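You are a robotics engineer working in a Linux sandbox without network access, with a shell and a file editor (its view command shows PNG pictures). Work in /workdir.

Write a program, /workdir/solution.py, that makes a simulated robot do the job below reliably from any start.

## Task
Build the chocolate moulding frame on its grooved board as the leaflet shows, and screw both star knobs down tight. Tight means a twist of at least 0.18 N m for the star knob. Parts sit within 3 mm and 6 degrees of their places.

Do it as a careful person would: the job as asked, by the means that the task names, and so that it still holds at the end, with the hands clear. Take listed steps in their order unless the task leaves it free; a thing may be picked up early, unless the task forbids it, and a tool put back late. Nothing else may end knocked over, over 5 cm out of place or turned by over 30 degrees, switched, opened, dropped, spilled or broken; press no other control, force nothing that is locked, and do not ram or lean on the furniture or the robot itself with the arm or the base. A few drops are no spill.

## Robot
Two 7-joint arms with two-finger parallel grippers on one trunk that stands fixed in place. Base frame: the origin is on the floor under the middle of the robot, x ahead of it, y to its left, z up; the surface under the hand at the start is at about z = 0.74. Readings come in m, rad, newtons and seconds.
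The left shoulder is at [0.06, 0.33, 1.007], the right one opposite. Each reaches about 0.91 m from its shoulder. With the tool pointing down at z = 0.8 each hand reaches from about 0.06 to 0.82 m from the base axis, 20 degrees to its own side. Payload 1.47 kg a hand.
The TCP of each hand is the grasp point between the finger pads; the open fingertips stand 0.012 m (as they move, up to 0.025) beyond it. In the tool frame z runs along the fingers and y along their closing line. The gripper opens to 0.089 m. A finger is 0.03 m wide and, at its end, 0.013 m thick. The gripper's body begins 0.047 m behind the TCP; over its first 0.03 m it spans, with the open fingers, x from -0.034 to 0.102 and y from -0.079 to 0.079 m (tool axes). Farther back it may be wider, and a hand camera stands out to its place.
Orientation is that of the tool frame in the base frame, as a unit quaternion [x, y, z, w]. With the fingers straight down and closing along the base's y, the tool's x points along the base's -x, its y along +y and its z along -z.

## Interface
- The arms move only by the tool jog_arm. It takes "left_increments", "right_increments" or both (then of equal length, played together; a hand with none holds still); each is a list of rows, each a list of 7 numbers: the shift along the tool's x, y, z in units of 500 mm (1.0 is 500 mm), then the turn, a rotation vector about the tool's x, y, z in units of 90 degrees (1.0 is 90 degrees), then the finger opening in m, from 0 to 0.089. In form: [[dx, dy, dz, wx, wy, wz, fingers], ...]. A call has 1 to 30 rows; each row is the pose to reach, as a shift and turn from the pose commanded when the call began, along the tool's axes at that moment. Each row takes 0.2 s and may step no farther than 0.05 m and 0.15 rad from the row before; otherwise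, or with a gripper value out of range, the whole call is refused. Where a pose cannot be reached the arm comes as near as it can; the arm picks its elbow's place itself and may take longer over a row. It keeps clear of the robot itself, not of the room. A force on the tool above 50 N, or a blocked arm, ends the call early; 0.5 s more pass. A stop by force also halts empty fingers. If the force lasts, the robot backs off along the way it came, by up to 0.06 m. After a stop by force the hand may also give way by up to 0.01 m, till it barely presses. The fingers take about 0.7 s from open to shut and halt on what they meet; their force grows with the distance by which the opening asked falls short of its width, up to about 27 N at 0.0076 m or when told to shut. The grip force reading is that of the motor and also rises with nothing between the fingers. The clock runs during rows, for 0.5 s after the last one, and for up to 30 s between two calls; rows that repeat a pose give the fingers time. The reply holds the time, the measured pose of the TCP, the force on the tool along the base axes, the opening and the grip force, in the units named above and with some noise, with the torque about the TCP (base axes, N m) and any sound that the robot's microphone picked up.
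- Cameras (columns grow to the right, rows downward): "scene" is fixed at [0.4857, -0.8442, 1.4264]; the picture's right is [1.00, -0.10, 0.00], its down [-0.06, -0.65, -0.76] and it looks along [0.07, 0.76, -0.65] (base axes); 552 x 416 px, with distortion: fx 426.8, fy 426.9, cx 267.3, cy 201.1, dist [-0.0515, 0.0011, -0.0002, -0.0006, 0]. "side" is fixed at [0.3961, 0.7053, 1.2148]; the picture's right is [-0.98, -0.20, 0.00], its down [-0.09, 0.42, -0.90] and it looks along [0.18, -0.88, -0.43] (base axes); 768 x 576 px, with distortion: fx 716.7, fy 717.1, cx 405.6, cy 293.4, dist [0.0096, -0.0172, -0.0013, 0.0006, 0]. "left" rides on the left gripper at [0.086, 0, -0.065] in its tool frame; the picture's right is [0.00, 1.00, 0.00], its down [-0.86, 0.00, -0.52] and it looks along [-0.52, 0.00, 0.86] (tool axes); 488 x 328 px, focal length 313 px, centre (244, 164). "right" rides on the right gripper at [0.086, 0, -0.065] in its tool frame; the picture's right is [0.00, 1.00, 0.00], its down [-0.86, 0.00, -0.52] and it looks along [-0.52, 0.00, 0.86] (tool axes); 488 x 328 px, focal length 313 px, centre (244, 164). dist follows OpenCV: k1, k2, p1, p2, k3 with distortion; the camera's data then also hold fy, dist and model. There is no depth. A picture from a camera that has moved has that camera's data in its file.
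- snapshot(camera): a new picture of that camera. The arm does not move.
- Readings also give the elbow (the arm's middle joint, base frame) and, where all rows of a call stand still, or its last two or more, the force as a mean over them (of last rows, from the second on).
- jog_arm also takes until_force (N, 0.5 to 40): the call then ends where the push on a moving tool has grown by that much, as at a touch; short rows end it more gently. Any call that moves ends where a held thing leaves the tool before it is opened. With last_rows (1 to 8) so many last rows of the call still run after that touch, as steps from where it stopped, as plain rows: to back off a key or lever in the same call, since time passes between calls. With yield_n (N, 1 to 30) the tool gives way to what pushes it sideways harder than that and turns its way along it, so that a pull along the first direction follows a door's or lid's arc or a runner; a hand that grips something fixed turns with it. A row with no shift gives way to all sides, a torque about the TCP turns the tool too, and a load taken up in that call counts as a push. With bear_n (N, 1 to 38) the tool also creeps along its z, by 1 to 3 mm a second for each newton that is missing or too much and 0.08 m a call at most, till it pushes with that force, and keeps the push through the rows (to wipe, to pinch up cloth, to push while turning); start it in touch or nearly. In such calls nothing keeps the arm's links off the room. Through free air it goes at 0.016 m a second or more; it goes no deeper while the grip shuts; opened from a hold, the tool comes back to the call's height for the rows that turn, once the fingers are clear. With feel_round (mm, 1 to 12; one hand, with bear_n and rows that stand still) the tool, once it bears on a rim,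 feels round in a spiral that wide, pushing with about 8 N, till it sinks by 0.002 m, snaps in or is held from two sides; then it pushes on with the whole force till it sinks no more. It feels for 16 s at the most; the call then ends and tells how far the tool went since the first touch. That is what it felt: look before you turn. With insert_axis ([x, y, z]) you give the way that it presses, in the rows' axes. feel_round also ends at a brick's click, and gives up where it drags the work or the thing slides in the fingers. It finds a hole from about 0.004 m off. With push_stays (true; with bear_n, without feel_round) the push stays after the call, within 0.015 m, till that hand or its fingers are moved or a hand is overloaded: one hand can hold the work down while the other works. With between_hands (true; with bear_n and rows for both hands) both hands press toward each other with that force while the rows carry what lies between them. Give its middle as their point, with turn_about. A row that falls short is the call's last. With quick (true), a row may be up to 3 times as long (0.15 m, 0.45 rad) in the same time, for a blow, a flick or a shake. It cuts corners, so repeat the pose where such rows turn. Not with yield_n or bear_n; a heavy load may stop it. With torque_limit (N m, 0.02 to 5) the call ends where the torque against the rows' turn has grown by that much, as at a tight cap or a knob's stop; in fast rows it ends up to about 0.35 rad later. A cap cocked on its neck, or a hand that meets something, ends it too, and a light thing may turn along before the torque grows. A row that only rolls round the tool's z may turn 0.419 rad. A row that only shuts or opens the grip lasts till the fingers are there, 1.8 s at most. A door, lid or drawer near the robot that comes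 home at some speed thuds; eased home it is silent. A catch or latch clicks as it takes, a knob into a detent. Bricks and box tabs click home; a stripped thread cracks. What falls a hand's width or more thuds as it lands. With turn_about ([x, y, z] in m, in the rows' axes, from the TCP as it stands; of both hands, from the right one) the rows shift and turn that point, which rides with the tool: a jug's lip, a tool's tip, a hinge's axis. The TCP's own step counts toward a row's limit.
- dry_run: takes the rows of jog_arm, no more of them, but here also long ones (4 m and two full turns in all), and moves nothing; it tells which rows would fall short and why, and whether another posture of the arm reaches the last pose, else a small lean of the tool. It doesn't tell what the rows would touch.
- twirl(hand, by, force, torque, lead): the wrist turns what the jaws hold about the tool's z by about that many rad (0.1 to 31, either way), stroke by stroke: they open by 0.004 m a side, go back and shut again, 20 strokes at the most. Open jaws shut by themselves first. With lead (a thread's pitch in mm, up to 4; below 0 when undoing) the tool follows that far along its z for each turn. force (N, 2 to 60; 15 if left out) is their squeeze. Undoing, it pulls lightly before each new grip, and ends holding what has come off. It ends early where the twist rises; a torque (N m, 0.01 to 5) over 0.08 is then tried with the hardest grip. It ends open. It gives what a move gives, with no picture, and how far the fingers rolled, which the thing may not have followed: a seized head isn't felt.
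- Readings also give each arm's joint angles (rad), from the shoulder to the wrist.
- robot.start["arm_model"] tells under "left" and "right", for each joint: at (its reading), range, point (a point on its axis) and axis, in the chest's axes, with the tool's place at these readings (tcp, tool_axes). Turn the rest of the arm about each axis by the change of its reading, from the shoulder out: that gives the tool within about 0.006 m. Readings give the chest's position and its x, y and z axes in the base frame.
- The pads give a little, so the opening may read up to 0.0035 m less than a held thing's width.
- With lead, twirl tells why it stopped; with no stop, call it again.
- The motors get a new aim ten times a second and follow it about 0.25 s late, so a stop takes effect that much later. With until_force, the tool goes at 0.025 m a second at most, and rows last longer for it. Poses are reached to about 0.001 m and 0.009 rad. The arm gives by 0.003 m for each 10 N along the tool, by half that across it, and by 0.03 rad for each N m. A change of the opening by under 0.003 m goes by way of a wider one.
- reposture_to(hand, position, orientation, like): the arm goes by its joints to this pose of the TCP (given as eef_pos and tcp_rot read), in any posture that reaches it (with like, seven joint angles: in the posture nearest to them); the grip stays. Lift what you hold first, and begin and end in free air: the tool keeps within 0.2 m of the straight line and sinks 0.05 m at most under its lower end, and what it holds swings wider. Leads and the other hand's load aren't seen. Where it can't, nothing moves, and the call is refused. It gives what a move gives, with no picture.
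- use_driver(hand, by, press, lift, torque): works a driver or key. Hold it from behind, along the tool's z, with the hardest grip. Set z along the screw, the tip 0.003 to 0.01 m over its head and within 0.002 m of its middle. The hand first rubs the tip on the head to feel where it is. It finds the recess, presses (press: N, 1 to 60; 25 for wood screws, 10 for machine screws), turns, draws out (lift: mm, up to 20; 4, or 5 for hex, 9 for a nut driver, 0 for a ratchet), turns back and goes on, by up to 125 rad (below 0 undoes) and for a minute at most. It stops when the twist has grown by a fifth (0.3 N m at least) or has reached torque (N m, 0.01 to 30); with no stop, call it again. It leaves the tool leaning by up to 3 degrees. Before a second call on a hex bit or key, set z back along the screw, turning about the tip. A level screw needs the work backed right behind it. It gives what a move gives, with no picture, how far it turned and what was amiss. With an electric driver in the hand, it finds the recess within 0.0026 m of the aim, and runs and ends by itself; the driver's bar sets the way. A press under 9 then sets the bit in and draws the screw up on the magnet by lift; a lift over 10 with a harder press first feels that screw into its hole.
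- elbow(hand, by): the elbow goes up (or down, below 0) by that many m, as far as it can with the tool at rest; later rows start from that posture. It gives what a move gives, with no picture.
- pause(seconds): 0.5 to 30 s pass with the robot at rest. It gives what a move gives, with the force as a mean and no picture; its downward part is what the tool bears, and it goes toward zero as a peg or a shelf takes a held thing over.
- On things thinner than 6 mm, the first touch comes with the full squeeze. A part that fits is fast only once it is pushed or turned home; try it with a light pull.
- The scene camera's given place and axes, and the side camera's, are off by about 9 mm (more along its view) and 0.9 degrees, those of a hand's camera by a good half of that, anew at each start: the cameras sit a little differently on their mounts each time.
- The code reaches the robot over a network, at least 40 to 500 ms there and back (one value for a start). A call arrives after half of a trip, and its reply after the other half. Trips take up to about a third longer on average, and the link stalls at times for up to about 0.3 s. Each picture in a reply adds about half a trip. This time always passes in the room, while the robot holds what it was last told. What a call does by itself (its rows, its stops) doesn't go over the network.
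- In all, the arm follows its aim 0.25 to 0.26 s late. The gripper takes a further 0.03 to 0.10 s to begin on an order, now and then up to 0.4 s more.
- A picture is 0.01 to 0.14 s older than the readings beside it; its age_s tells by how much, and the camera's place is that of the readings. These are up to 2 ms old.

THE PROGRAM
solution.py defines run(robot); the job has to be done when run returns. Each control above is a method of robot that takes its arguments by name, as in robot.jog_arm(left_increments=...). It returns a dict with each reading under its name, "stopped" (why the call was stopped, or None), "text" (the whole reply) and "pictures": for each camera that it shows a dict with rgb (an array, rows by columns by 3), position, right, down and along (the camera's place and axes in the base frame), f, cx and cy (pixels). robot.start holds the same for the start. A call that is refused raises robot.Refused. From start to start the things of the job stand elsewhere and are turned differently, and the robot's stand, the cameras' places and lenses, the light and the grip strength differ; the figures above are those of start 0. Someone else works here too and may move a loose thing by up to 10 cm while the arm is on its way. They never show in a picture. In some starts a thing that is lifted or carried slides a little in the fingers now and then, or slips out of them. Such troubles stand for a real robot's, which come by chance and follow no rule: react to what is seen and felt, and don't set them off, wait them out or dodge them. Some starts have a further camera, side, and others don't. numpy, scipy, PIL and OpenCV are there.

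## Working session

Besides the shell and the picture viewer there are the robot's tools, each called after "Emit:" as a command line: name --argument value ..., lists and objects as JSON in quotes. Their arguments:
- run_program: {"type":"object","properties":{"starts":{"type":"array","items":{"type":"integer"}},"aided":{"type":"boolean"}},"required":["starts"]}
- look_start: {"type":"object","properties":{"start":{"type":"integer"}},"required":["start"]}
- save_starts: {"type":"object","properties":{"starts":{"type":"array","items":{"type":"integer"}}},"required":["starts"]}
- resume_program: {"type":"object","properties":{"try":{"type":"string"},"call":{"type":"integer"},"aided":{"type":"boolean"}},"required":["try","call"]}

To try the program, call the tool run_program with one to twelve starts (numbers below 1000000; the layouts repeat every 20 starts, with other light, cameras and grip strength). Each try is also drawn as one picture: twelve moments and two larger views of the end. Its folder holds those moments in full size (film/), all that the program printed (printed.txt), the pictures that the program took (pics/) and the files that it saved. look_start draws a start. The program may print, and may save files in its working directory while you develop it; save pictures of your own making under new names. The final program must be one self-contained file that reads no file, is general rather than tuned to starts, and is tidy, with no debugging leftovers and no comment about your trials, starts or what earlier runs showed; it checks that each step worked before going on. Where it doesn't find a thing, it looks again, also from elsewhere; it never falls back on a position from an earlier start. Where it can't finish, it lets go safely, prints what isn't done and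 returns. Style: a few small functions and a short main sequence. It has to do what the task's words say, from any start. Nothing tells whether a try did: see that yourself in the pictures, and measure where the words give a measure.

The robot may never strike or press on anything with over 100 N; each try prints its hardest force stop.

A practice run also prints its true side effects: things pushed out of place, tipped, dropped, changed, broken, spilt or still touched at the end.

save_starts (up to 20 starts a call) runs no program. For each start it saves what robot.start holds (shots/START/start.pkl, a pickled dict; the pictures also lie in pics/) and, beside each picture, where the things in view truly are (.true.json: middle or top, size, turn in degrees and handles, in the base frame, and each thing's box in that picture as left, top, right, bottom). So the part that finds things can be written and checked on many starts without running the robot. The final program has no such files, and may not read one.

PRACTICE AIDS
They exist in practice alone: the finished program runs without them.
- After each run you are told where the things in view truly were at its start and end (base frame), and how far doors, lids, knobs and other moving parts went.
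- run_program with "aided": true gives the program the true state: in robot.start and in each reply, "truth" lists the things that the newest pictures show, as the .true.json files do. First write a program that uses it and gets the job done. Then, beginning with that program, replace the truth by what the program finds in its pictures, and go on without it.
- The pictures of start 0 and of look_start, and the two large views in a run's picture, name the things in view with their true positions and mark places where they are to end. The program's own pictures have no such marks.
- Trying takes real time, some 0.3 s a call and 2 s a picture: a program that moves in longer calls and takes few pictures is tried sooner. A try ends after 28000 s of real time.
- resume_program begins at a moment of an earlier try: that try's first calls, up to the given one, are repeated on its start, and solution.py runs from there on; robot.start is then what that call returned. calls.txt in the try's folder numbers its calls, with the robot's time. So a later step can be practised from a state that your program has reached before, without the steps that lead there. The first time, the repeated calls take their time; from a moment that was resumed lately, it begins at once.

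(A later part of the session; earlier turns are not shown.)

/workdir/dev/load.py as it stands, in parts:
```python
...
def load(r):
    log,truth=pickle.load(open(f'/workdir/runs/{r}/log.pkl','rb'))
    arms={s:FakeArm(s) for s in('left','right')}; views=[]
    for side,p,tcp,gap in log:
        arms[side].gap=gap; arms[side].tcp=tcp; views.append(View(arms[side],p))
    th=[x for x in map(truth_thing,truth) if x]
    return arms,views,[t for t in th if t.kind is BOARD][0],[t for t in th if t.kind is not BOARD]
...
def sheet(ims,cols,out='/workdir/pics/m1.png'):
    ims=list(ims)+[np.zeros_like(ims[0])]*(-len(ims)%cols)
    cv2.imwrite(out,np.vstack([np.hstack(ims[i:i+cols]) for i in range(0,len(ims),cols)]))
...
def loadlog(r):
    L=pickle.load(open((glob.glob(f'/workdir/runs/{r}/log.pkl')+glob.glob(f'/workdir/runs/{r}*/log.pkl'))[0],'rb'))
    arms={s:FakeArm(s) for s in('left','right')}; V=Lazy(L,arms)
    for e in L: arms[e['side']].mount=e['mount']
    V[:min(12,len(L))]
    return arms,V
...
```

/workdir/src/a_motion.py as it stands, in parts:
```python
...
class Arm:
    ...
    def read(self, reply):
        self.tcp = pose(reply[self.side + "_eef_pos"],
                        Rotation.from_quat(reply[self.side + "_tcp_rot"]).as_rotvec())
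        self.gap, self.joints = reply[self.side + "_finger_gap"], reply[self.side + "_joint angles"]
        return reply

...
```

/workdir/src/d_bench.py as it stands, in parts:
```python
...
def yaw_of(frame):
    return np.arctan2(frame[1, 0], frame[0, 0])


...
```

```bash
cd /workdir; cat dev/log.py; cat dev/exp8.py; cat dev/sum.sh; cat dev/t6.py; ls runs runs/019
```

```text
# ======== dev logging (never part of the final file)
import pickle, time, traceback
_run = run
def run(robot):
    np.set_printoptions(precision=1, suppress=True, linewidth=200)
    G = globals(); S = dict(truth=[], t=0, n=0, calls=0); LOG = []
    KINDS = {k.name: k for k in (CROSS_SLAT, END_SLAT, DIVIDING_RAIL, SIDE_RAIL, CLAMP_BAR, KNOB)}
    def tthing(t):
        if t['name'] == 'grooved board': return Thing(BOARD, pose([*t['centre'][:2], BOARD_TOP], UP*np.radians(t['yaw'])))
        if t['name'] not in KINDS: return None
        return Thing(KINDS[t['name']], pose(t['centre'], UP*np.radians(t['yaw']+(90 if t['name'] == 'clamp bar' else 0)))@pose(turn=(np.radians(t['tilt']), 0, 0)))
    def vs(u):
        m = [x for x in map(tthing, S['truth']) if x and x.kind is u.kind]
        if not m: return ''
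        t = min(m, key=lambda t: distance(t.frame, u.frame))
        d = (u.frame[:3, 3]-t.frame[:3, 3])@pose(turn=UP*yaw_of(u.frame))[:3, :3]*1000
        y = (np.degrees(yaw_of(u.frame)-yaw_of(t.frame))+90) % 180-90
        return f"err{d} yaw{y:.1f} tilt{np.degrees(np.arccos(min(u.frame[2,2],1))):.1f}/{np.degrees(np.arccos(min(t.frame[2,2],1))):.1f}"
    def say(*a): print(f"[{S['t']:.0f}s c{S['calls']} p{S['n']}]", *a)
    _read = Arm.read
    def read(self, reply):
        S['t'] = reply.get('time', 0); S['calls'] += 'text' in reply and reply is not robot.start; S['reply'] = reply
        if reply.get('stopped') and not any(w in reply['stopped'] for w in ('as much as was asked', 'sank and bears', 'rose to the torque')): say('STOP', reply['stopped'][:160])
        if reply.get('sound') or reply.get('sounds') or 'sound' in reply.get('text', '') and reply is not robot.start: say('SOUND', [l for l in reply['text'].split('\n') if 'sound' in l])
        return _read(self, reply)
    Arm.read = read
    CL = open('moves.txt', 'w'); _play = Arm.play
    def play(self, poses, **o):
        try: return _play(self, poses, **o)
        finally:
            e = inv(self.tcp)@poses[-1]; r = S['reply']
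            if o.get('until_force') and 'lower_in' in [f.name for f in traceback.extract_stack()]: S.setdefault('li', []).append(round(float(self.tcp[2, 3]-poses[-1][2, 3])*1000-6, 1))
            print(S['calls'], self.side[0], len(poses), '/'.join(f.name for f in traceback.extract_stack()[-5:-1]), np.round(self.tcp[:3, 3]*1000).astype(int), 'err %.1f %.3f' % (np.linalg.norm(e[:3, 3])*1000, np.linalg.norm(turn_of(e))),
                  'tw %.2f st %.3f' % (self.angles(self.tcp)[0]-self.heading(self.tcp), self.stretch(self.tcp)), [round(j, 2) for j in r[self.side+'_joint angles']], r[self.side+'_wrist_force'], 'gap %.1f' % (self.gap*1000), o or '', (r['stopped'] or '')[:70], file=CL, flush=True)
    Arm.play = play
    def photo_(arm, scale=1.0):
        r = robot.snapshot(camera=arm.side); S['truth'] = r.get('truth') or []; S['n'] += 1; S['calls'] += 1
        p = r['pictures'][arm.side]
        LOG.append(dict(side=arm.side, call=S['calls'], pic={k: v for k, v in p.items() if k != 'rgb'}, rgb=cv2.imencode('.png', p['rgb'])[1], tcp=arm.tcp, gap=arm.gap, mount=arm.mount, truth=S['truth'], scale=scale,
                        held=(arm.held.kind.name, arm.held.frame) if arm.held else None, why=[f.name for f in traceback.extract_stack()[-9:-1]]))
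        return View(arm, p, scale)
    G['photo'] = photo_
    def wrap(owner, name, after):
        f = getattr(owner, name) if owner else G[name]
        def g(*a, **k):
            r = f(*a, **k); after(r, *a); return r
        if owner: setattr(owner, name, g)
        else: G[name] = g
    def surveyed(r, b):
        say('survey board', round(b.board.score, 2), vs(b.board), [np.r_[a.mount[:3, 3], turn_of(a.mount)]*1000 for a in b.arms])
        print('     ', '; '.join(f"{t.kind.name} {t.score:.2f} {np.round(t.frame[:3,3]*1000).astype(int)}{'' if t.upright() else ' LYING'}" for t in b.loose))
    wrap(Bench, 'survey', surveyed)
    wrap(Bench, 'inspect', lambda r, b, p: say('inspect', r.kind.name, round(r.score, 2), vs(r)))
    wrap(Bench, 'refit_board', lambda r, b, v: say('  board', round(b.board.score, 2), vs(b.board)))
    def sat(r, b, t, seat):
        if distance(t.frame, b.seated(seat).frame) < 0.03: say('  sits', r, round(t.score, 2), (inv(b.seated(seat).frame)@t.frame)[:3, 3]*1000, vs(t), '| seat', vs(b.seated(seat)))
    wrap(Bench, 'sits', sat)
    wrap(None, 'choose_grip', lambda g, b, p, s, c: say('  grip', g.arm.side, 'hold', inv(g.hold)[:3, 3]*1000, 'pitch %.2f lean %.2f open %.0f' % (np.arccos(min(abs(g.hold[2, 2]), 1)), np.linalg.norm(turn_of(inv(g.hold)@g.leant)), g.opening*1000)))
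    _conf = confirmed
    def conf(pairs, *a):
        r = _conf(pairs, *a); things = pairs[0]; who = traceback.extract_stack()[-2].name
        if who == 'grasp': say('  hover', round(r, 2), vs(things[0]))
        elif who == 'fit_in_hand': S.setdefault('ih', []).append(round(float(r), 2))
        else: S.setdefault('bu', []).append(round(float(r), 2))
        return r
    G['confirmed'] = conf
    _lih = look_in_hand
    def lih(arm):
        before = arm.held.frame; S['ih'] = []
        try: return _lih(arm)
        finally:
            d = arm.held.frame@inv(before)
            say('  in hand', S['ih'][0], max(S['ih']), 'moved', (arm.held.frame-before)[:3, 3]*1000, 'pitch %.1f' % np.degrees(turn_of(d)[1]), vs(arm.held.moved(arm.tcp)))
    G['look_in_hand'] = lih
    def bu(r, *a): say('  board seen', S.pop('bu', None)) if not r or min(S.get('bu', [1])) < 0.7 else S.pop('bu', None)
    wrap(Bench, 'unmoved', bu)
    wrap(None, 'close_on', lambda r, p, g: say('  shut gap %.1f off' % (g.arm.gap*1000), (inv(p.frame@g.leant)@g.arm.tcp)[:3, 3]*1000))
    wrap(Arm, 'unfold', lambda r, a: say('  unfold', a.side, np.round(a.joints, 2).tolist()) if S['t'] > 20 else 0)
    wrap(None, 'insert', lambda r, b, arm, seat: say('  inserted', r, 'part at', (inv(b.seated(seat).frame)@arm.tcp@arm.held.frame)[:3, 3]*1000, S.pop('li', None)) if arm.held else 0)
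    wrap(None, 'righting_grip', lambda g, b, p, c: say('  righting', g.arm.side, 'tool z', (p.frame@g.hold)[:3, 2]*10, 'open %.0f crowd %.1f' % (g.opening*1000, crowding(p.frame@g.hold, g.opening, b.obstacles(p)))))
    wrap(None, 'put_aside', lambda r, b, arm: say('  put aside', b.loose[-1].frame[:3, 3]*1000))
    wrap(None, 'hand_over', lambda r, b, arm: say('  handed over to', r.side, S['reply'][r.side+'_joint angles']))
    _tw = robot.twirl
    class R:
        def __getattr__(s, n): return getattr(robot, n)
        def twirl(s, **k):
            r = _tw(**k); say('  twirl', k.get('by'), r['stopped'], [l for l in r['text'].split('\n') if 'roll' in l or 'turn' in l][:2], 'z %.1f' % (r[k['hand']+'_eef_pos'][2]*1000)); return r
    t0 = time.time()
    try: (EXPERIMENT if 'EXPERIMENT' in G and (robot.start['time'] > 50 or 'ALWAYS' in G) else _run)(R())
    except Exception: traceback.print_exc(file=__import__('sys').stdout)
    say('end, real', round(time.time()-t0), 'cpu', round(time.process_time()))
    pickle.dump(LOG, open('log.pkl', 'wb'))
    print(' '*1500)
ALWAYS = 1
def EXPERIMENT(robot):
    """whole build with parts let go on purpose, the way slips come"""
    G = globals(); rnd = np.random.default_rng(int(sum(robot.start['left_eef_pos'])*1e4 + robot.start['pictures']['left']['rgb'].sum()) % 99991)
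    todo = [SEATS[k] for k in (rnd.integers(0, 5), rnd.integers(5, 8), rnd.integers(8, 10), rnd.integers(10, 12))]
    _carry = carry
    def carry_(bench, grip, seat):
        if seat in todo:
            todo.remove(seat); arm = grip.arm; mode = rnd.choice(['low', 'high', 'mid'], p=[0.35, 0.3, 0.35]); t = 0
            goal = seat_pose(arm, inv(arm.held.frame), bench.seated(seat), arm.tcp); nxt = raised(arm.tcp, 0.02)
            if mode != 'low': arm.go(raised(arm.tcp, rnd.uniform(0.02, 0.07)) if mode == 'high' else aloft(arm.tcp)); nxt = raised(arm.tcp, 0.02)
            if mode == 'mid' and goal is not None:
                t = rnd.uniform(0.15, 0.8); (y0, s0), (y1, s1) = arm.angles(arm.tcp), arm.angles(goal); a, b = arm.tcp[:3, 3], aloft(goal)[:3, 3]
                arm.go(tool_pose(a+t*(b-a), y0+t*(y1-y0), s0+t*(s1-s0))); nxt = pose(unit(b-a)*0.02) @ arm.tcp
            name, arm.held, arm.opening = arm.held.kind.name, None, arm.gap+0.006
            arm.play([nxt]*3); arm.grip(0.0)
            print('SABOTAGED', name, mode, round(t, 2), [(x['centre'], x['tilt']) for x in robot.snapshot(camera='scene')['truth'] if x['name'] == name and (x['tilt'] > 5 or abs(x['centre'][2]-0.779) > 0.003)])
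            raise Mishap('let go')
        return _carry(bench, grip, seat)
    G['carry'] = carry_
    _run(robot)
for d in runs/$1_start*; do echo "== $d $(grep -c . $d/printed.txt) lines"; grep "looking again\|STOP\|SOUND\|put aside\|Stopped\|built\|SABOT\|Traceback\|Error\|handed\|stays\|end, real" $d/printed.txt | grep -v "rose to the torque" | cut -c1-${2:-130}; done
# offline grip planning on the true layouts
exec(open('dev/load.py').read())
import json
def layout(s):
    th={}
    for f in glob.glob(f'shots/{s}/pics/*.true.json'):
        for t in json.load(open(f))['things']: th[(t['name'],tuple(t['centre']))]=t
    th=[x for x in map(truth_thing,th.values()) if x]
    class R: start=pickle.load(open(f'shots/{s}/start.pkl','rb'))
    b=Bench(R); b.board=[t for t in th if t.kind is BOARD][0]; b.loose=[t for t in th if t.kind is not BOARD]
    if b.board.frame[1,0]<0: b.board.frame=b.board.frame@BOARD.turns[1]
    return b
if __name__=='__main__':
  for s in map(int,sys.argv[1:]):
    b=layout(s); out=[]; t0=time.time()
    b.look=lambda arm,tcp:(arm.side[0],tcp)
    for seat in SEATS:
        p=min([t for t in b.loose if t.kind is seat.kind],key=lambda t:distance(t.frame,b.seated(seat).frame))
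        b.around(p); b.around(b.seated(seat))
        g=choose_grip(b,p,seat,lambda:0); tcp=p.frame@g.leant
        e=seat_pose(g.arm,g.hold,b.seated(seat),tcp) if p.upright() else None
        h=inv(g.hold); pitch=np.arcsin(-h[2,0]*np.sign(h[0,0]))if p.kind is not KNOB else np.arccos(min(-h[2,2],1)); lean=np.linalg.norm(turn_of(inv(g.hold)@g.leant))
        txt=f"{p.kind.name[0]}{p.kind.name.split()[1][0]}:{g.arm.side[0]}{-(g.hold[:3,3]+0.025*g.hold[:3,2])@g.hold[:3,0]*-1000:.0f}"
        if abs(pitch)>.01: txt+=f" p{pitch:.2f}"
        if lean>.01: txt+=f" L{lean:.2f}"
        c=crowding(tcp,g.opening,b.obstacles(p))
        if c>0.1: txt+=f" crowd{c:.1f}"
        if g.opening-g.width<0.012: txt+=" tight"
        if e is None: txt+=" RELAY"
        else:
            d=abs(g.arm.angles(e)[0]-g.arm.angles(tcp)[0]); c=crowding(e,g.width+.006,b.obstacles(b.seated(seat)))
            if d>1.6: txt+=f" turn{d:.1f}"
            if c>0.1: txt+=f" seatcrowd{c:.1f}"
        out.append(txt); b.loose.remove(p); b.filled.append(seat)
    print(s,' | '.join(out),round(time.time()-t0,1))
runs:
002_start4
003_start4
004_start4
005_start17
006_start1
006_start15
006_start17
006_start4
007_start1
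007_start13
007_start17
007_start3
008_start6
009_start1
009_start17
010_start6
011_start0
011_start4
011_start6
012_start0
012_start1
012_start10
012_start17
012_start3
012_start5
013_start1
013_start10
013_start17
013_start19
013_start3
013_start9
014_start17
014_start3
015_start1
015_start19
015_start20
015_start23
015_start25
015_start37
016_start17
017_start11
017_start12
017_start13
017_start14
017_start15
017_start2
017_start7
017_start8
018_start11
018_start14
018_start2
018_start24
018_start29
018_start3
018_start30
018_start36
018_start6
018_start7
019_start40
019_start42
019_start43
019_start44
019_start46
019_start47
019_start48
019_start49
019_start50
019_start54ls: cannot access 'runs/019': No such file or directory
```

```bash
cd /workdir; bash dev/sum.sh 019 150
```

```text
== runs/019_start40 241 lines
the end slat slipped out of the fingers; looking again
[148s c60 p23] STOP stopped in row 1 (right hand): the held thing left the tool; the commanded pose is now the measured one
the right hand met something on its way; looking again
SABOTAGED cross slat mid 0.73 [([0.725, 0.15, 0.755], 0), ([0.539, 0.243, 0.762], 0), ([0.537, -0.108, 0.783], 0)]
let go; looking again
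the cross slat is not home in its place; looking again
SABOTAGED side rail mid 0.29 [([0.681, -0.167, 0.747], 90), ([0.801, -0.169, 0.76], 0)]
let go; looking again
[1029s c463 p141]   handed over to left [0.74, 1.058, -0.702, 0.7, 0.595, 1.52, 0.314]
[1140s c519 p155] STOP stopped in row 8 (right hand): the held thing left the tool; the commanded pose is now the measured one
the side rail slipped out of the fingers; looking again
SABOTAGED clamp bar low 0 [([0.55, -0.017, 0.796], 0), ([0.517, -0.39, 0.75], 0)]
let go; looking again
SABOTAGED star knob high 0 [([0.639, -0.373, 0.752], 0), ([0.517, -0.466, 0.752], 0)]
let go; looking again
The frame is built and both star knobs are tight.
[2150s c848 p244] end, real 3030 cpu 288
== runs/019_start42 122 lines
SABOTAGED cross slat mid 0.33 [([0.505, 0.247, 0.762], 0), ([0.469, 0.055, 0.744], 90)]
let go; looking again
the left hand met something on its way; looking again
the right hand met something on its way; looking again
the right hand met something on its way; looking again
the right hand met something on its way; looking again
the right hand met something on its way; looking again
the left hand met something on its way; looking again
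the left hand met something on its way; looking again
the left hand met something on its way; looking again
Stopped: the tries are used up. Not done: cross slat, cross slat, end slat, side rail, dividing rail, side rail, clamp bar, clamp bar, star knob, star
[1342s c537 p189] end, real 1771 cpu 394
== runs/019_start43 203 lines
SABOTAGED cross slat mid 0.51 [([0.5, 0.127, 0.755], 0), ([0.711, 0.25, 0.755], 0)]
let go; looking again
the fingers didn't get hold of the cross slat; looking again
SABOTAGED side rail low 0 [([0.732, -0.02, 0.76], 0)]
let go; looking again
SABOTAGED clamp bar high 0 [([0.498, 0.078, 0.796], 0), ([0.51, -0.327, 0.75], 0)]
let go; looking again
SABOTAGED star knob mid 0.21 [([0.386, -0.229, 0.753], 63), ([0.632, -0.368, 0.752], 0)]
let go; looking again
[1311s c671 p188]   put aside [ 661.7 -235.   752.9]
The frame is built and both star knobs are tight.
[1806s c760 p202] end, real 2707 cpu 239
== runs/019_start44 239 lines
SABOTAGED cross slat mid 0.23 [([0.369, 0.155, 0.746], 98), ([0.389, 0.344, 0.762], 0), ([0.382, 0.264, 0.762], 0)]
let go; looking again
the fingers didn't get hold of the cross slat; looking again
the fingers didn't get hold of the cross slat; looking again
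the fingers didn't get hold of the cross slat; looking again
the fingers didn't get hold of the cross slat; looking again
the fingers didn't get hold of the cross slat; looking again
[1072s c443 p133]   handed over to right [0.578, 0.347, 0.061, 1.752, -0.026, 1.04, 0.651]
SABOTAGED side rail mid 0.42 [([0.497, -0.048, 0.769], 0)]
let go; looking again
SABOTAGED clamp bar low 0 [([0.332, 0.088, 0.796], 0), ([0.322, -0.315, 0.75], 0)]
let go; looking again
SABOTAGED star knob high 0 [([0.334, 0.085, 0.818], 0), ([0.648, -0.294, 0.752], 0)]
let go; looking again
The frame is built and both star knobs are tight.
[2514s c975 p262] end, real 3483 cpu 384
== runs/019_start46 194 lines
SABOTAGED cross slat mid 0.4 [([0.484, -0.005, 0.772], 90), ([0.461, 0.301, 0.762], 0), ([0.471, 0.221, 0.762], 0)]
let go; looking again
[328s c160 p48]   handed over to right [0.761, 0.571, -0.267, 1.436, 0.155, 1.154, 0.469]
SABOTAGED dividing rail low 0 [([0.667, -0.131, 0.76], 0)]
let go; looking again
SABOTAGED clamp bar low 0 [([0.47, -0.313, 0.75], 0), ([0.483, -0.425, 0.75], 0)]
let go; looking again
SABOTAGED star knob mid 0.34 [([0.632, -0.243, 0.752], 180), ([0.471, 0.032, 0.818], 0)]
let go; looking again
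[1389s c647 p175]   put aside [ 514.9 -342.6  761.7]
[1429s c669 p178]   put aside [ 478.9 -323.6  753.4]
The frame is built and both star knobs are tight.
[1654s c709 p185] end, real 2388 cpu 170
== runs/019_start47 185 lines
SABOTAGED end slat low 0 [([0.452, 0.35, 0.762], 0), ([0.455, 0.27, 0.762], 0)]
let go; looking again
SABOTAGED side rail low 0 [([0.639, 0.015, 0.76], 0), ([0.723, 0.019, 0.76], 0)]
let go; looking again
SABOTAGED clamp bar low 0 [([0.468, 0.167, 0.796], 0), ([0.424, -0.288, 0.75], 0)]
let go; looking again
SABOTAGED star knob high 0 [([0.547, -0.28, 0.753], 63), ([0.775, -0.266, 0.752], 0)]
let go; looking again
[1304s c576 p171]   put aside [ 462.6 -196.8  752.3]
The frame is built and both star knobs are tight.
[1792s c653 p185] end, real 2405 cpu 199
== runs/019_start48 251 lines
SABOTAGED cross slat mid 0.78 [([0.417, 0.387, 0.762], 0), ([0.424, 0.307, 0.762], 0)]
let go; looking again
SABOTAGED side rail low 0 [([0.6, 0.007, 0.761], 58)]
let go; looking again
the fingers didn't get hold of the side rail; looking again
the fingers didn't get hold of the side rail; looking again
[1107s c515 p146] STOP stopped in row 6 (right hand): the held thing left the tool; the commanded pose is now the measured one
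the side rail slipped out of the fingers; looking again
[1287s c588 p166]   handed over to left [0.503, 0.398, 0.127, 1.676, -0.054, 1.072, 0.653]
SABOTAGED clamp bar mid 0.3 [([0.367, 0.16, 0.796], 0), ([0.401, -0.207, 0.75], 0)]
let go; looking again
SABOTAGED star knob mid 0.65 [([0.364, 0.157, 0.818], 0), ([0.468, -0.192, 0.755], 90)]
let go; looking again
[1960s c840 p230]   put aside [ 372.5 -188.1  754.6]
the star knob is not where it was seen; looking again
[2090s c911 p251]   put aside [ 525.7 -133.9  755. ]
[2144s c935 p254]   put aside [ 524.8 -133.8  753.3]
The frame is built and both star knobs are tight.
[2378s c975 p261] end, real 3238 cpu 276
== runs/019_start49 192 lines
SABOTAGED end slat high 0 [([0.518, 0.314, 0.762], 0), ([0.521, 0.235, 0.762], 0)]
let go; looking again
SABOTAGED side rail mid 0.42 [([0.557, -0.048, 0.807], 0), ([0.806, -0.003, 0.753], 0)]
let go; looking again
SABOTAGED clamp bar high 0 [([0.514, 0.105, 0.796], 0), ([0.535, -0.24, 0.75], 180)]
let go; looking again
[1027s c527 p144]   handed over to left [-0.127, 0.508, 0.904, 1.724, -0.438, 1.124, -2.227]
[1090s c551 p145]   handed over to right [-0.065, 0.572, 0.843, 1.618, -0.45, 1.157, -2.264]
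SABOTAGED star knob low 0 [([0.506, 0.101, 0.818], 0), ([0.719, -0.387, 0.752], 0)]
let go; looking again
The frame is built and both star knobs are tight.
[1735s c715 p182] end, real 2555 cpu 177
== runs/019_start50 259 lines
SABOTAGED cross slat low 0 [([0.527, 0.218, 0.762], 0), ([0.742, 0.267, 0.755], 0), ([0.527, 0.298, 0.762], 0)]
let go; looking again
the cross slat is not home in its place; looking again
SABOTAGED side rail high 0 [([0.712, 0.024, 0.763], 90), ([0.787, 0.022, 0.76], 0)]
let go; looking again
[883s c413 p122]   handed over to right [0.586, 0.286, 0.079, 1.84, -0.03, 1.014, -2.464]
the dividing rail won't go into its place; looking again
[1011s c486 p131]   put aside [651.7 144.8 758.8]
SABOTAGED clamp bar high 0 [([0.558, -0.268, 0.75], 0), ([0.783, -0.283, 0.75], 0)]
let go; looking again
the clamp bar slipped out of the fingers; looking again
[1342s c649 p183] STOP stopped in row 1 (right hand): the held thing left the tool; the commanded pose is now the measured one
the right hand met something on its way; looking again
[1522s c731 p205]   handed over to left [-0.12, 0.503, 0.899, 1.733, -0.428, 1.115, -2.231]
SABOTAGED star knob mid 0.7 [([0.519, 0.138, 0.818], 0), ([0.449, -0.309, 0.753], 63)]
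let go; looking again
[1998s c896 p245]   put aside [ 515.7 -223.9  751.5]
The frame is built and both star knobs are tight.
[2222s c932 p252] end, real 3123 cpu 268
== runs/019_start54 189 lines
SABOTAGED cross slat high 0 [([0.715, 0.231, 0.755], 0), ([0.488, 0.341, 0.762], 0), ([0.665, 0.194, 0.755], 0)]
let go; looking again
SABOTAGED side rail low 0 [([0.756, -0.054, 0.753], 180)]
let go; looking again
[750s c383 p109]   handed over to left [0.531, 0.213, 0.175, 1.955, -0.038, 0.977, -2.416]
[808s c404 p110]   handed over to right [0.524, 0.208, 0.183, 1.944, -0.047, 0.991, -2.409]
the clamp bar has been moved; looking again
SABOTAGED clamp bar low 0 [([0.395, -0.322, 0.75], 0), ([0.498, 0.104, 0.796], 0)]
let go; looking again
SABOTAGED star knob high 0 [([0.565, -0.412, 0.755], 90), ([0.494, 0.103, 0.818], 0)]
let go; looking again
Stopped: the star knob is out of reach. Not done: star knob
[1556s c716 p194] end, real 2235 cpu 180
```

```bash
cd /workdir; cat dev/load.py; cat dev/ed.py; ls runs/019_start42 runs/019_start42/pics | head -30
```

```text
import pickle,glob,time,sys
for f in sorted(glob.glob('/workdir/src/*.py')): exec(compile(open(f).read(),f,'exec'))
np.set_printoptions(precision=2,suppress=True,linewidth=200)
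class FakeArm:
    def __init__(s,side): s.side=side; s.mount=np.eye(4); s.gap=0.089; s.tints=[]
KINDS={k.name:k for k in (CROSS_SLAT,END_SLAT,DIVIDING_RAIL,SIDE_RAIL,CLAMP_BAR,KNOB)}
DATA=['007_start1','007_start17','007_start3','007_start13','006_start4','006_start15']
def truth_thing(t):
    if t['name']=='grooved board': return Thing(BOARD,pose([*t['centre'][:2],BOARD_TOP],UP*np.radians(t['yaw'])))
    if t['name'] not in KINDS: return None
    return Thing(KINDS[t['name']],pose(t['centre'],UP*np.radians(t['yaw']+(90 if t['name']=='clamp bar' else 0)))@pose(turn=(np.radians(t['tilt']),0,0)))
def load(r):
    log,truth=pickle.load(open(f'/workdir/runs/{r}/log.pkl','rb'))
    arms={s:FakeArm(s) for s in('left','right')}; views=[]
    for side,p,tcp,gap in log:
        arms[side].gap=gap; arms[side].tcp=tcp; views.append(View(arms[side],p))
    th=[x for x in map(truth_thing,truth) if x]
    return arms,views,[t for t in th if t.kind is BOARD][0],[t for t in th if t.kind is not BOARD]
PAL=dict(table=(200,80,0),board=(0,110,255),pale=(0,255,255),dark=(0,0,200),metal=(255,255,255),black=(0,200,0))
def classes(v):
    return np.clip(sum(v.colours[c][...,None]*np.array(PAL[c]) for c in PAL)*(0.4+0.6*v.sight[...,None]),0,255).astype(np.uint8)
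def overlay(v,things,S=1):
    im=cv2.resize(v.rgb[...,::-1].astype(np.uint8),None,fx=S,fy=S,interpolation=cv2.INTER_CUBIC)
    for t in things:
        rows,px,n,ok=find_edges(t,v,2)
        if not len(rows): continue
        q=v.project(apply(t.frame,rows[:,0])); e=abs(((q-px)*n).sum(1))
        for p,o in zip(q,ok&(e<1.3)):
            cv2.circle(im,tuple(np.round((p+0.5)*S-0.5).astype(int).tolist()),S//2,(0,255,0) if o else (255,0,255),-1)
    return im
def sheet(ims,cols,out='/workdir/pics/m1.png'):
    ims=list(ims)+[np.zeros_like(ims[0])]*(-len(ims)%cols)
    cv2.imwrite(out,np.vstack([np.hstack(ims[i:i+cols]) for i in range(0,len(ims),cols)]))
def diff(t,u):
    d=inv(u.frame)@t.frame
    if d[0,0]<0 and t.kind is not KNOB: d=d@pose(turn=UP*np.pi)
    return np.r_[d[:3,3]*1000,np.degrees(turn_of(d))]
class Lazy:
    def __init__(s,L,arms): s.L,s.arms,s.c=L,arms,{}
    def __len__(s): return len(s.L)
    def __iter__(s): return (s[i] for i in range(len(s)))
    def __getitem__(s,i):
        if isinstance(i,slice): return [s[k] for k in range(len(s))[i]]
        i%=len(s)
        if i not in s.c:
            e=s.L[i]; a=s.arms[e['side']]; a.gap=e['gap']; a.tcp=e['tcp']; p=dict(e['pic'],rgb=cv2.imdecode(e['rgb'],1))
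            v=View(a,p,e['scale']); v.e=e; v.pic=p; v.truth=[x for x in map(truth_thing,e['truth']) if x]; s.c[i]=v
            if len(s.c)>30: s.c.pop(next(iter(s.c)))
        return s.c[i]
def loadlog(r):
    L=pickle.load(open((glob.glob(f'/workdir/runs/{r}/log.pkl')+glob.glob(f'/workdir/runs/{r}*/log.pkl'))[0],'rb'))
    arms={s:FakeArm(s) for s in('left','right')}; V=Lazy(L,arms)
    for e in L: arms[e['side']].mount=e['mount']
    V[:min(12,len(L))]
    return arms,V
def aimed(v,kind=None):
    c=v.camera
    return min([t for t in v.truth if t.kind is not BOARD and kind in (None,t.kind)],key=lambda t:np.linalg.norm(np.cross(t.frame[:3,3]-c[:3,3],c[:3,2])))
def knobdata():
    for o in pickle.load(open('/workdir/dev/knobs.pkl','rb')):
        a=FakeArm(o['L'][0]['side']); a.mount=o['mount']; a.tints=[o['tint']]*9
        o['views']=Lazy(o['L'],{a.side:a})[:]; o['b']=Thing(BOARD,o['board']); yield o
def edit(p,*pairs):
    s=open('/workdir/'+p).read()
    for a,b in pairs:
        if isinstance(a,tuple): a=s[s.index(a[0]):s.index(a[1],s.index(a[0])+1)] if a[1] else s[s.index(a[0]):]
        assert a in s,a
        s=s.replace(a,b)
    open('/workdir/'+p,'w').write(s)
runs/019_start42:
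calls.txt
film
film.png
log.pkl
moves.txt
pics
printed.txt
solution.py

runs/019_start42/pics:
000_left.json
000_left.png
000_right.json
000_right.png
000_scene.json
000_scene.png
000_side.json
000_side.png
005_left.json
005_left.png
008_left.json
008_left.png
010_left.json
010_left.png
013_left.json
013_left.png
015_left.json
015_left.png
017_left.json
```

```bash
cd /workdir; cut -c1-190 runs/019_start42/printed.txt | sed -n 18,70p
```

```text
[213s c95 p32]   in hand 0.91 0.91 moved [0. 0. 0.] pitch 0.0 err[-0.3 -0.1 -1.1] yaw0.5 tilt0.2/0.0
[217s c97 p32]   inserted True part at [-0.4  0.1  0.8] [0.5]
[233s c105 p34]   board 0.7 err[ 0.3  0.5 -0.3] yaw0.7 tilt0.1/0.0
[233s c105 p34]   sits True 0.95 [ 0.6  0.5 -0.1] err[ 1.2  0.  -0.4] yaw-0.0 tilt1.2/0.0 | seat err[ 0.6 -0.5 -0.3] yaw-0.3 tilt0.1/0.0
[244s c110 p36] inspect cross slat 0.93 err[-0.5 -0.  -0.4] yaw0.4 tilt0.2/0.0
[244s c110 p36]   grip left hold [-30.   0.  22.] pitch 0.00 lean 0.00 open 21
[252s c113 p37]   hover 0.9 err[-0.  -0.4 -0.4] yaw0.3 tilt0.2/0.0
[262s c119 p37]   shut gap 8.0 off [-0.1  0.2  0.4]
SABOTAGED cross slat mid 0.33 [([0.505, 0.247, 0.762], 0), ([0.469, 0.055, 0.744], 90)]
let go; looking again
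[293s c138 p43]   unfold left [0.01, 0.02, -0.26, 1.86, 0.0, 1.25, -1.0]
[322s c153 p49]   unfold right [0.04, 0.02, -0.29, 1.87, 0.0, 1.25, -0.99]
[328s c157 p51]   board 0.7 err[ 0.3  0.5 -0.1] yaw0.6 tilt0.0/0.0
[328s c157 p51]   sits True 0.96 [ 0.8  0.6 -0.5] err[ 0.5 -0.3 -0.5] yaw-0.3 tilt0.2/0.0 | seat err[-0.3 -0.9 -0. ] yaw-0.4 tilt0.0/0.0
[334s c161 p53]   board 0.7 err[ 0.1  0.4 -0.4] yaw0.6 tilt0.1/0.0
[334s c161 p53]   sits True 0.93 [ 0.7  0.7 -0.7] err[ 1.2  0.4 -1.1] yaw-0.1 tilt1.9/0.0 | seat err[ 0.5 -0.3 -0.4] yaw-0.4 tilt0.1/0.0
[334s c161 p53] survey board 0.7 err[ 0.1  0.4 -0.4] yaw0.6 tilt0.1/0.0 [array([ 5.1, -1.3,  6.8,  6.1,  6.1, -5.7]), array([-0.4,  2.1,  1.8, -1. ,  3.1, -1.2])]
      side rail 0.87 [ 729 -134  760]; side rail 0.82 [ 645 -131  760]; dividing rail 0.89 [ 687 -133  760]; clamp bar 0.96 [ 465 -450  748]; clamp bar 0.95 [ 466 -320  751]; cross slat 0.93
[380s c169 p55] inspect cross slat 0.84 err[-0.5  0.3 -0.4] yaw0.6 tilt89.0/90.0
[380s c169 p55]   grip left hold [-54.9   0.   29.5] pitch 1.57 lean 0.00 open 37
[397s c173 p56]   hover 0.99 err[-0.5  0.3 -0.4] yaw0.7 tilt89.0/90.0
the left hand met something on its way; looking again
[458s c205 p68]   unfold right [-0.01, 0.03, -0.24, 1.86, 0.0, 1.26, -1.0]
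[464s c209 p70]   board 0.7 err[0.1 0.5 0.1] yaw0.6 tilt0.1/0.0
[464s c209 p70]   sits True 0.96 [ 1.   0.5 -0.4] err[ 0.7 -0.2 -0.4] yaw-0.3 tilt0.2/0.0 | seat err[-0.4 -0.7 -0.1] yaw-0.4 tilt0.1/0.0
[470s c213 p72]   board 0.7 err[ 0.1  0.5 -0.6] yaw0.6 tilt0.1/0.0
[470s c213 p72]   sits True 0.92 [ 0.6 -0.4 -0.3] err[ 1.2 -0.7 -1. ] yaw-0.2 tilt1.9/0.0 | seat err[ 0.6 -0.3 -0.7] yaw-0.4 tilt0.1/0.0
[470s c213 p72] survey board 0.7 err[ 0.1  0.5 -0.6] yaw0.6 tilt0.1/0.0 [array([ 5.1, -1.3,  6.8,  6.1,  6.1, -5.7]), array([-0.4,  2.1,  1.8, -1. ,  3.1, -1.2])]
      side rail 0.92 [ 645 -131  758]; side rail 0.84 [ 729 -134  759]; dividing rail 0.89 [ 686 -132  760]; clamp bar 0.97 [ 465 -449  750]; cross slat 0.93 [505 247 761]; clamp bar 0.93 [ 
[515s c221 p74] inspect cross slat 0.84 err[-0.4  0.4 -0.1] yaw0.7 tilt89.6/90.0
[515s c221 p74]   grip right hold [-54.9   0.   29.5] pitch 1.57 lean 0.00 open 43
[530s c225 p75]   hover 0.98 err[ 0.1  0.4 -0.1] yaw0.8 tilt89.6/90.0
the right hand met something on its way; looking again
[592s c258 p87]   unfold right [-0.09, 0.02, -0.16, 1.86, 0.0, 1.25, -1.0]
[599s c262 p89]   board 0.7 err[0.2 0.3 0.1] yaw0.6 tilt0.1/0.0
[599s c262 p89]   sits True 0.95 [ 0.9  0.5 -0.6] err[ 0.4 -0.3 -0.6] yaw-0.3 tilt0.1/0.0 | seat err[-0.5 -0.7  0. ] yaw-0.4 tilt0.1/0.0
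[604s c266 p91]   board 0.7 err[ 0.2  0.5 -0.4] yaw0.6 tilt0.1/0.0
[604s c266 p91]   sits True 0.94 [ 0.7  0.6 -0.7] err[ 1.3  0.2 -1.2] yaw-0.2 tilt2.1/0.0 | seat err[ 0.6 -0.4 -0.5] yaw-0.4 tilt0.1/0.0
[604s c266 p91] survey board 0.7 err[ 0.2  0.5 -0.4] yaw0.6 tilt0.1/0.0 [array([ 5.1, -1.3,  6.8,  6.1,  6.1, -5.7]), array([-0.4,  2.1,  1.8, -1. ,  3.1, -1.2])]
      side rail 0.88 [ 645 -131  760]; side rail 0.80 [ 729 -134  759]; dividing rail 0.85 [ 686 -133  761]; clamp bar 0.96 [ 464 -450  748]; clamp bar 0.95 [ 466 -320  750]; end slat 0.92 [
[650s c274 p93] inspect cross slat 0.84 err[-0.3  0.5 -0.2] yaw0.7 tilt88.8/90.0
[650s c274 p93]   grip right hold [-54.9   0.   29.5] pitch 1.57 lean 0.00 open 43
[665s c278 p94]   hover 0.99 err[-0.2  0.6 -0.5] yaw0.7 tilt88.8/90.0
the right hand met something on its way; looking again
[697s c295 p100]   unfold left [0.16, 0.03, -0.41, 1.86, 0.01, 1.26, -1.0]
[727s c310 p106]   unfold right [0.06, 0.02, -0.31, 1.86, 0.0, 1.25, -1.0]
[733s c314 p108]   board 0.7 err[-0.1  0.7 -0.3] yaw0.7 tilt0.1/0.0
[733s c314 p108]   sits True 0.95 [ 0.8  0.3 -0.8] err[ 0.6 -0.1 -1.3] yaw-0.2 tilt0.3/0.0 | seat err[-0.2 -0.5 -0.5] yaw-0.3 tilt0.1/0.0
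[739s c318 p110]   board 0.7 err[-0.4  0.3  0.1] yaw0.7 tilt0.1/0.0
[739s c318 p110]   sits True 0.95 [ 0.7 -0.3  0.2] err[ 1.  -0.2  0.3] yaw-0.1 tilt1.8/0.0 | seat err[0.3 0.1 0. ] yaw-0.3 tilt0.1/0.0
[739s c318 p110] survey board 0.7 err[-0.4  0.3  0.1] yaw0.7 tilt0.1/0.0 [array([ 5.1, -1.3,  6.8,  6.1,  6.1, -5.7]), array([-0.4,  2.1,  1.8, -1. ,  3.1, -1.2])]
      side rail 0.88 [ 645 -131  759]; side rail 0.86 [ 729 -134  760]; dividing rail 0.94 [ 687 -133  759]; clamp bar 0.95 [ 466 -321  750]; cross slat 0.92 [505 247 762]; clamp bar 0.92 [ 
[785s c326 p112] inspect cross slat 0.84 err[-0.5  0.2 -0.4] yaw0.7 tilt88.6/90.0
```

View /workdir/runs/019_start42/film.png

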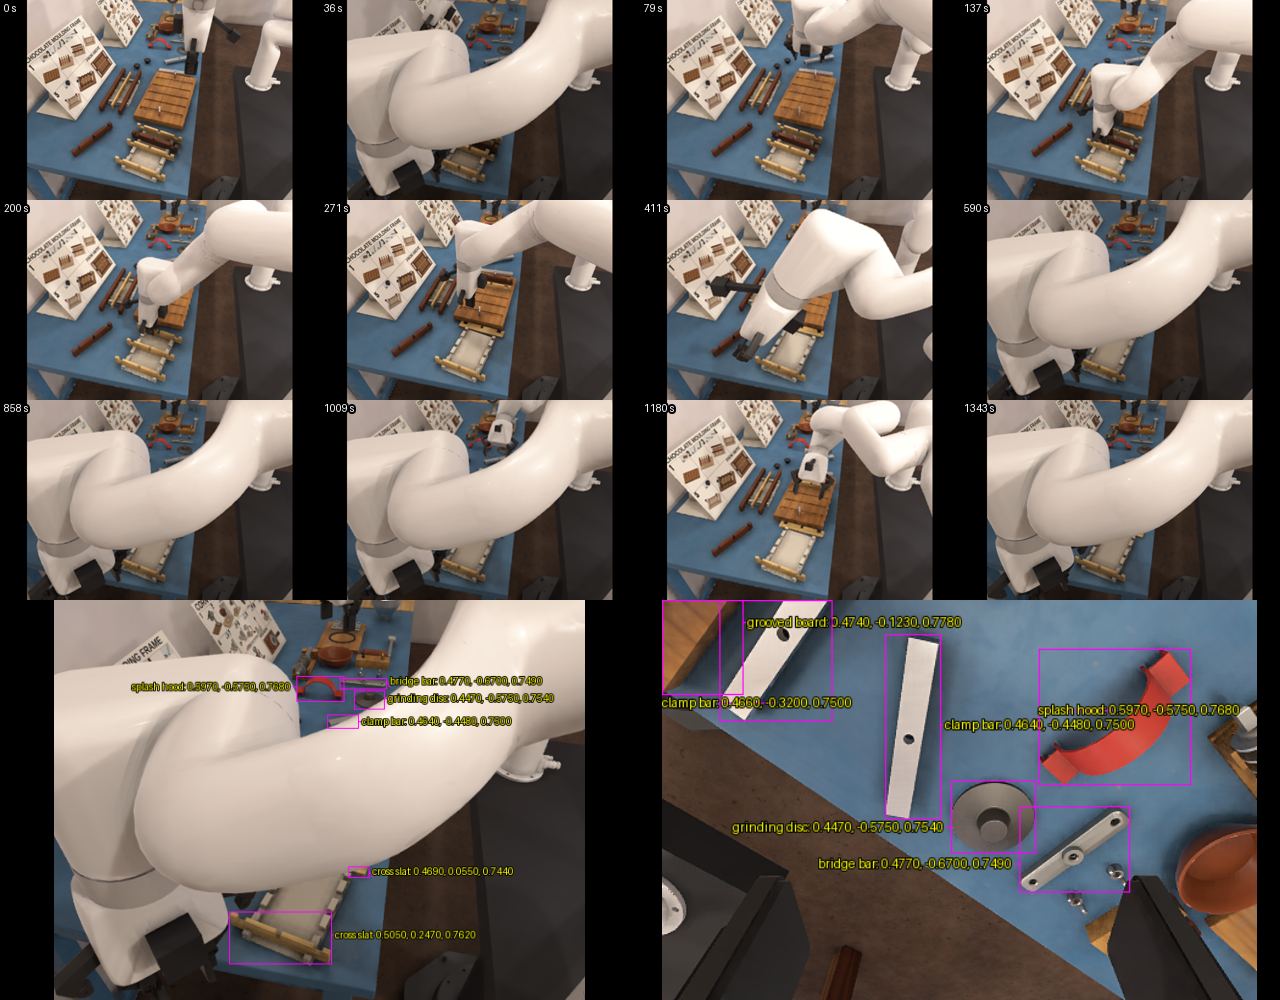

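```bash
cd /workdir; export OMP_NUM_THREADS=1 OPENBLAS_NUM_THREADS=1; cat > /tmp/v.py <<'E'
exec(open('dev/load.py').read())
arms,V=loadlog('019_start42')
ims=[cv2.resize(V[i].rgb[...,::-1].astype(np.uint8),(732,492),interpolation=cv2.INTER_CUBIC) for i in (53,54,55,74)]
sheet(ims,2)
for t in V[54].truth: print(t.kind.name,t.frame[:3,3]*1000,np.degrees(yaw_of(t.frame)))
E
python3 /tmp/v.py; grep -n "" runs/019_start42/moves.txt | awk -F: '{print $2":"$3":"$4}' | awk '$1>=170 && $1<=180' | cut -c1-260
```

```text
board [ 474. -123.  768.] -96.00000000000001
end slat [704. 159. 755.] 62.0
cross slat [ 469. -177.  779.] -5.0
cross slat [505. 247. 762.] -12.0
cross slat [469.  55. 744.] -8.0
end slat [ 463. -231.  779.] -5.0
side rail [ 645. -131.  760.] -92.0
dividing rail [ 687. -132.  760.] -92.0
side rail [ 729. -134.  760.] -92.0
clamp bar [ 466. -320.  750.] -1.0
clamp bar [ 464. -448.  750.] 31.0
star knob [ 673. -337.  752.] -62.0
star knob [ 631. -398.  752.] 92.0
170 l 23 grasp/travel/go/move [435  66 882] err 0.7 0.009 tw 2.39 st 0.388 [0.29, 0.05, 0.36, 2.27, -0.15, 0.79, -0.61] [-0.3, -0.1, 0.0] gap 36.9  ::
171 l 16 grasp/travel/go/move [411  64 880] err 1.0 0.006 tw 0.52 st 0.348 [0.31, -0.06, 0.35, 2.42, -0.06, 0.64, -2.56] [0.0, -0.3, 0.5] gap 36.9  ::
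172 l 3 grasp/travel/go/move [412  64 815] err 0.6 0.004 tw 0.52 st 0.334 [0.31, 0.1, 0.34, 2.47, -0.22, 0.45, -2.43] [0.0, 0.7, 0.0] gap 36.9 {'until_force': 8} :
174 l 2 settle/travel/go/move [411  64 794] err 7.4 0.010 tw 0.52 st 0.330 [0.32, 0.16, 0.33, 2.48, -0.28, 0.38, -2.38] [-0.8, 1.8, 2.3] gap 36.9 {'until_force': 8} stopped in row 2 (left hand): the force on the tool changed by as much
175 l 4 look/travel/go/move [411  64 880] err 0.4 0.003 tw 0.52 st 0.347 [0.29, -0.07, 0.38, 2.42, -0.06, 0.63, -2.56] [0.2, -0.4, -0.6] gap 88.9  ::
176 l 23 look/travel/go/move [ 368  293 1022] err 1.7 0.003 tw 2.56 st 0.243 [-0.2, -1.04, 0.29, 2.78, 0.32, 0.93, -0.83] [0.4, 0.0, -0.2] gap 88.9  ::
177 l 7 look/travel/go/move [ 357  358 1060] err 0.9 0.005 tw 3.04 st 0.249 [-0.46, -1.15, 0.21, 2.75, 0.42, 1.03, -0.45] [0.1, 1.1, 0.2] gap 88.9  ::
179 l 6 look/travel/go/move [ 519  356 1060] err 2.0 0.004 tw 3.09 st 0.349 [-0.56, -0.49, 0.44, 2.4, 0.41, 0.68, -0.36] [-0.9, -0.3, 0.1] gap 88.9  ::
```

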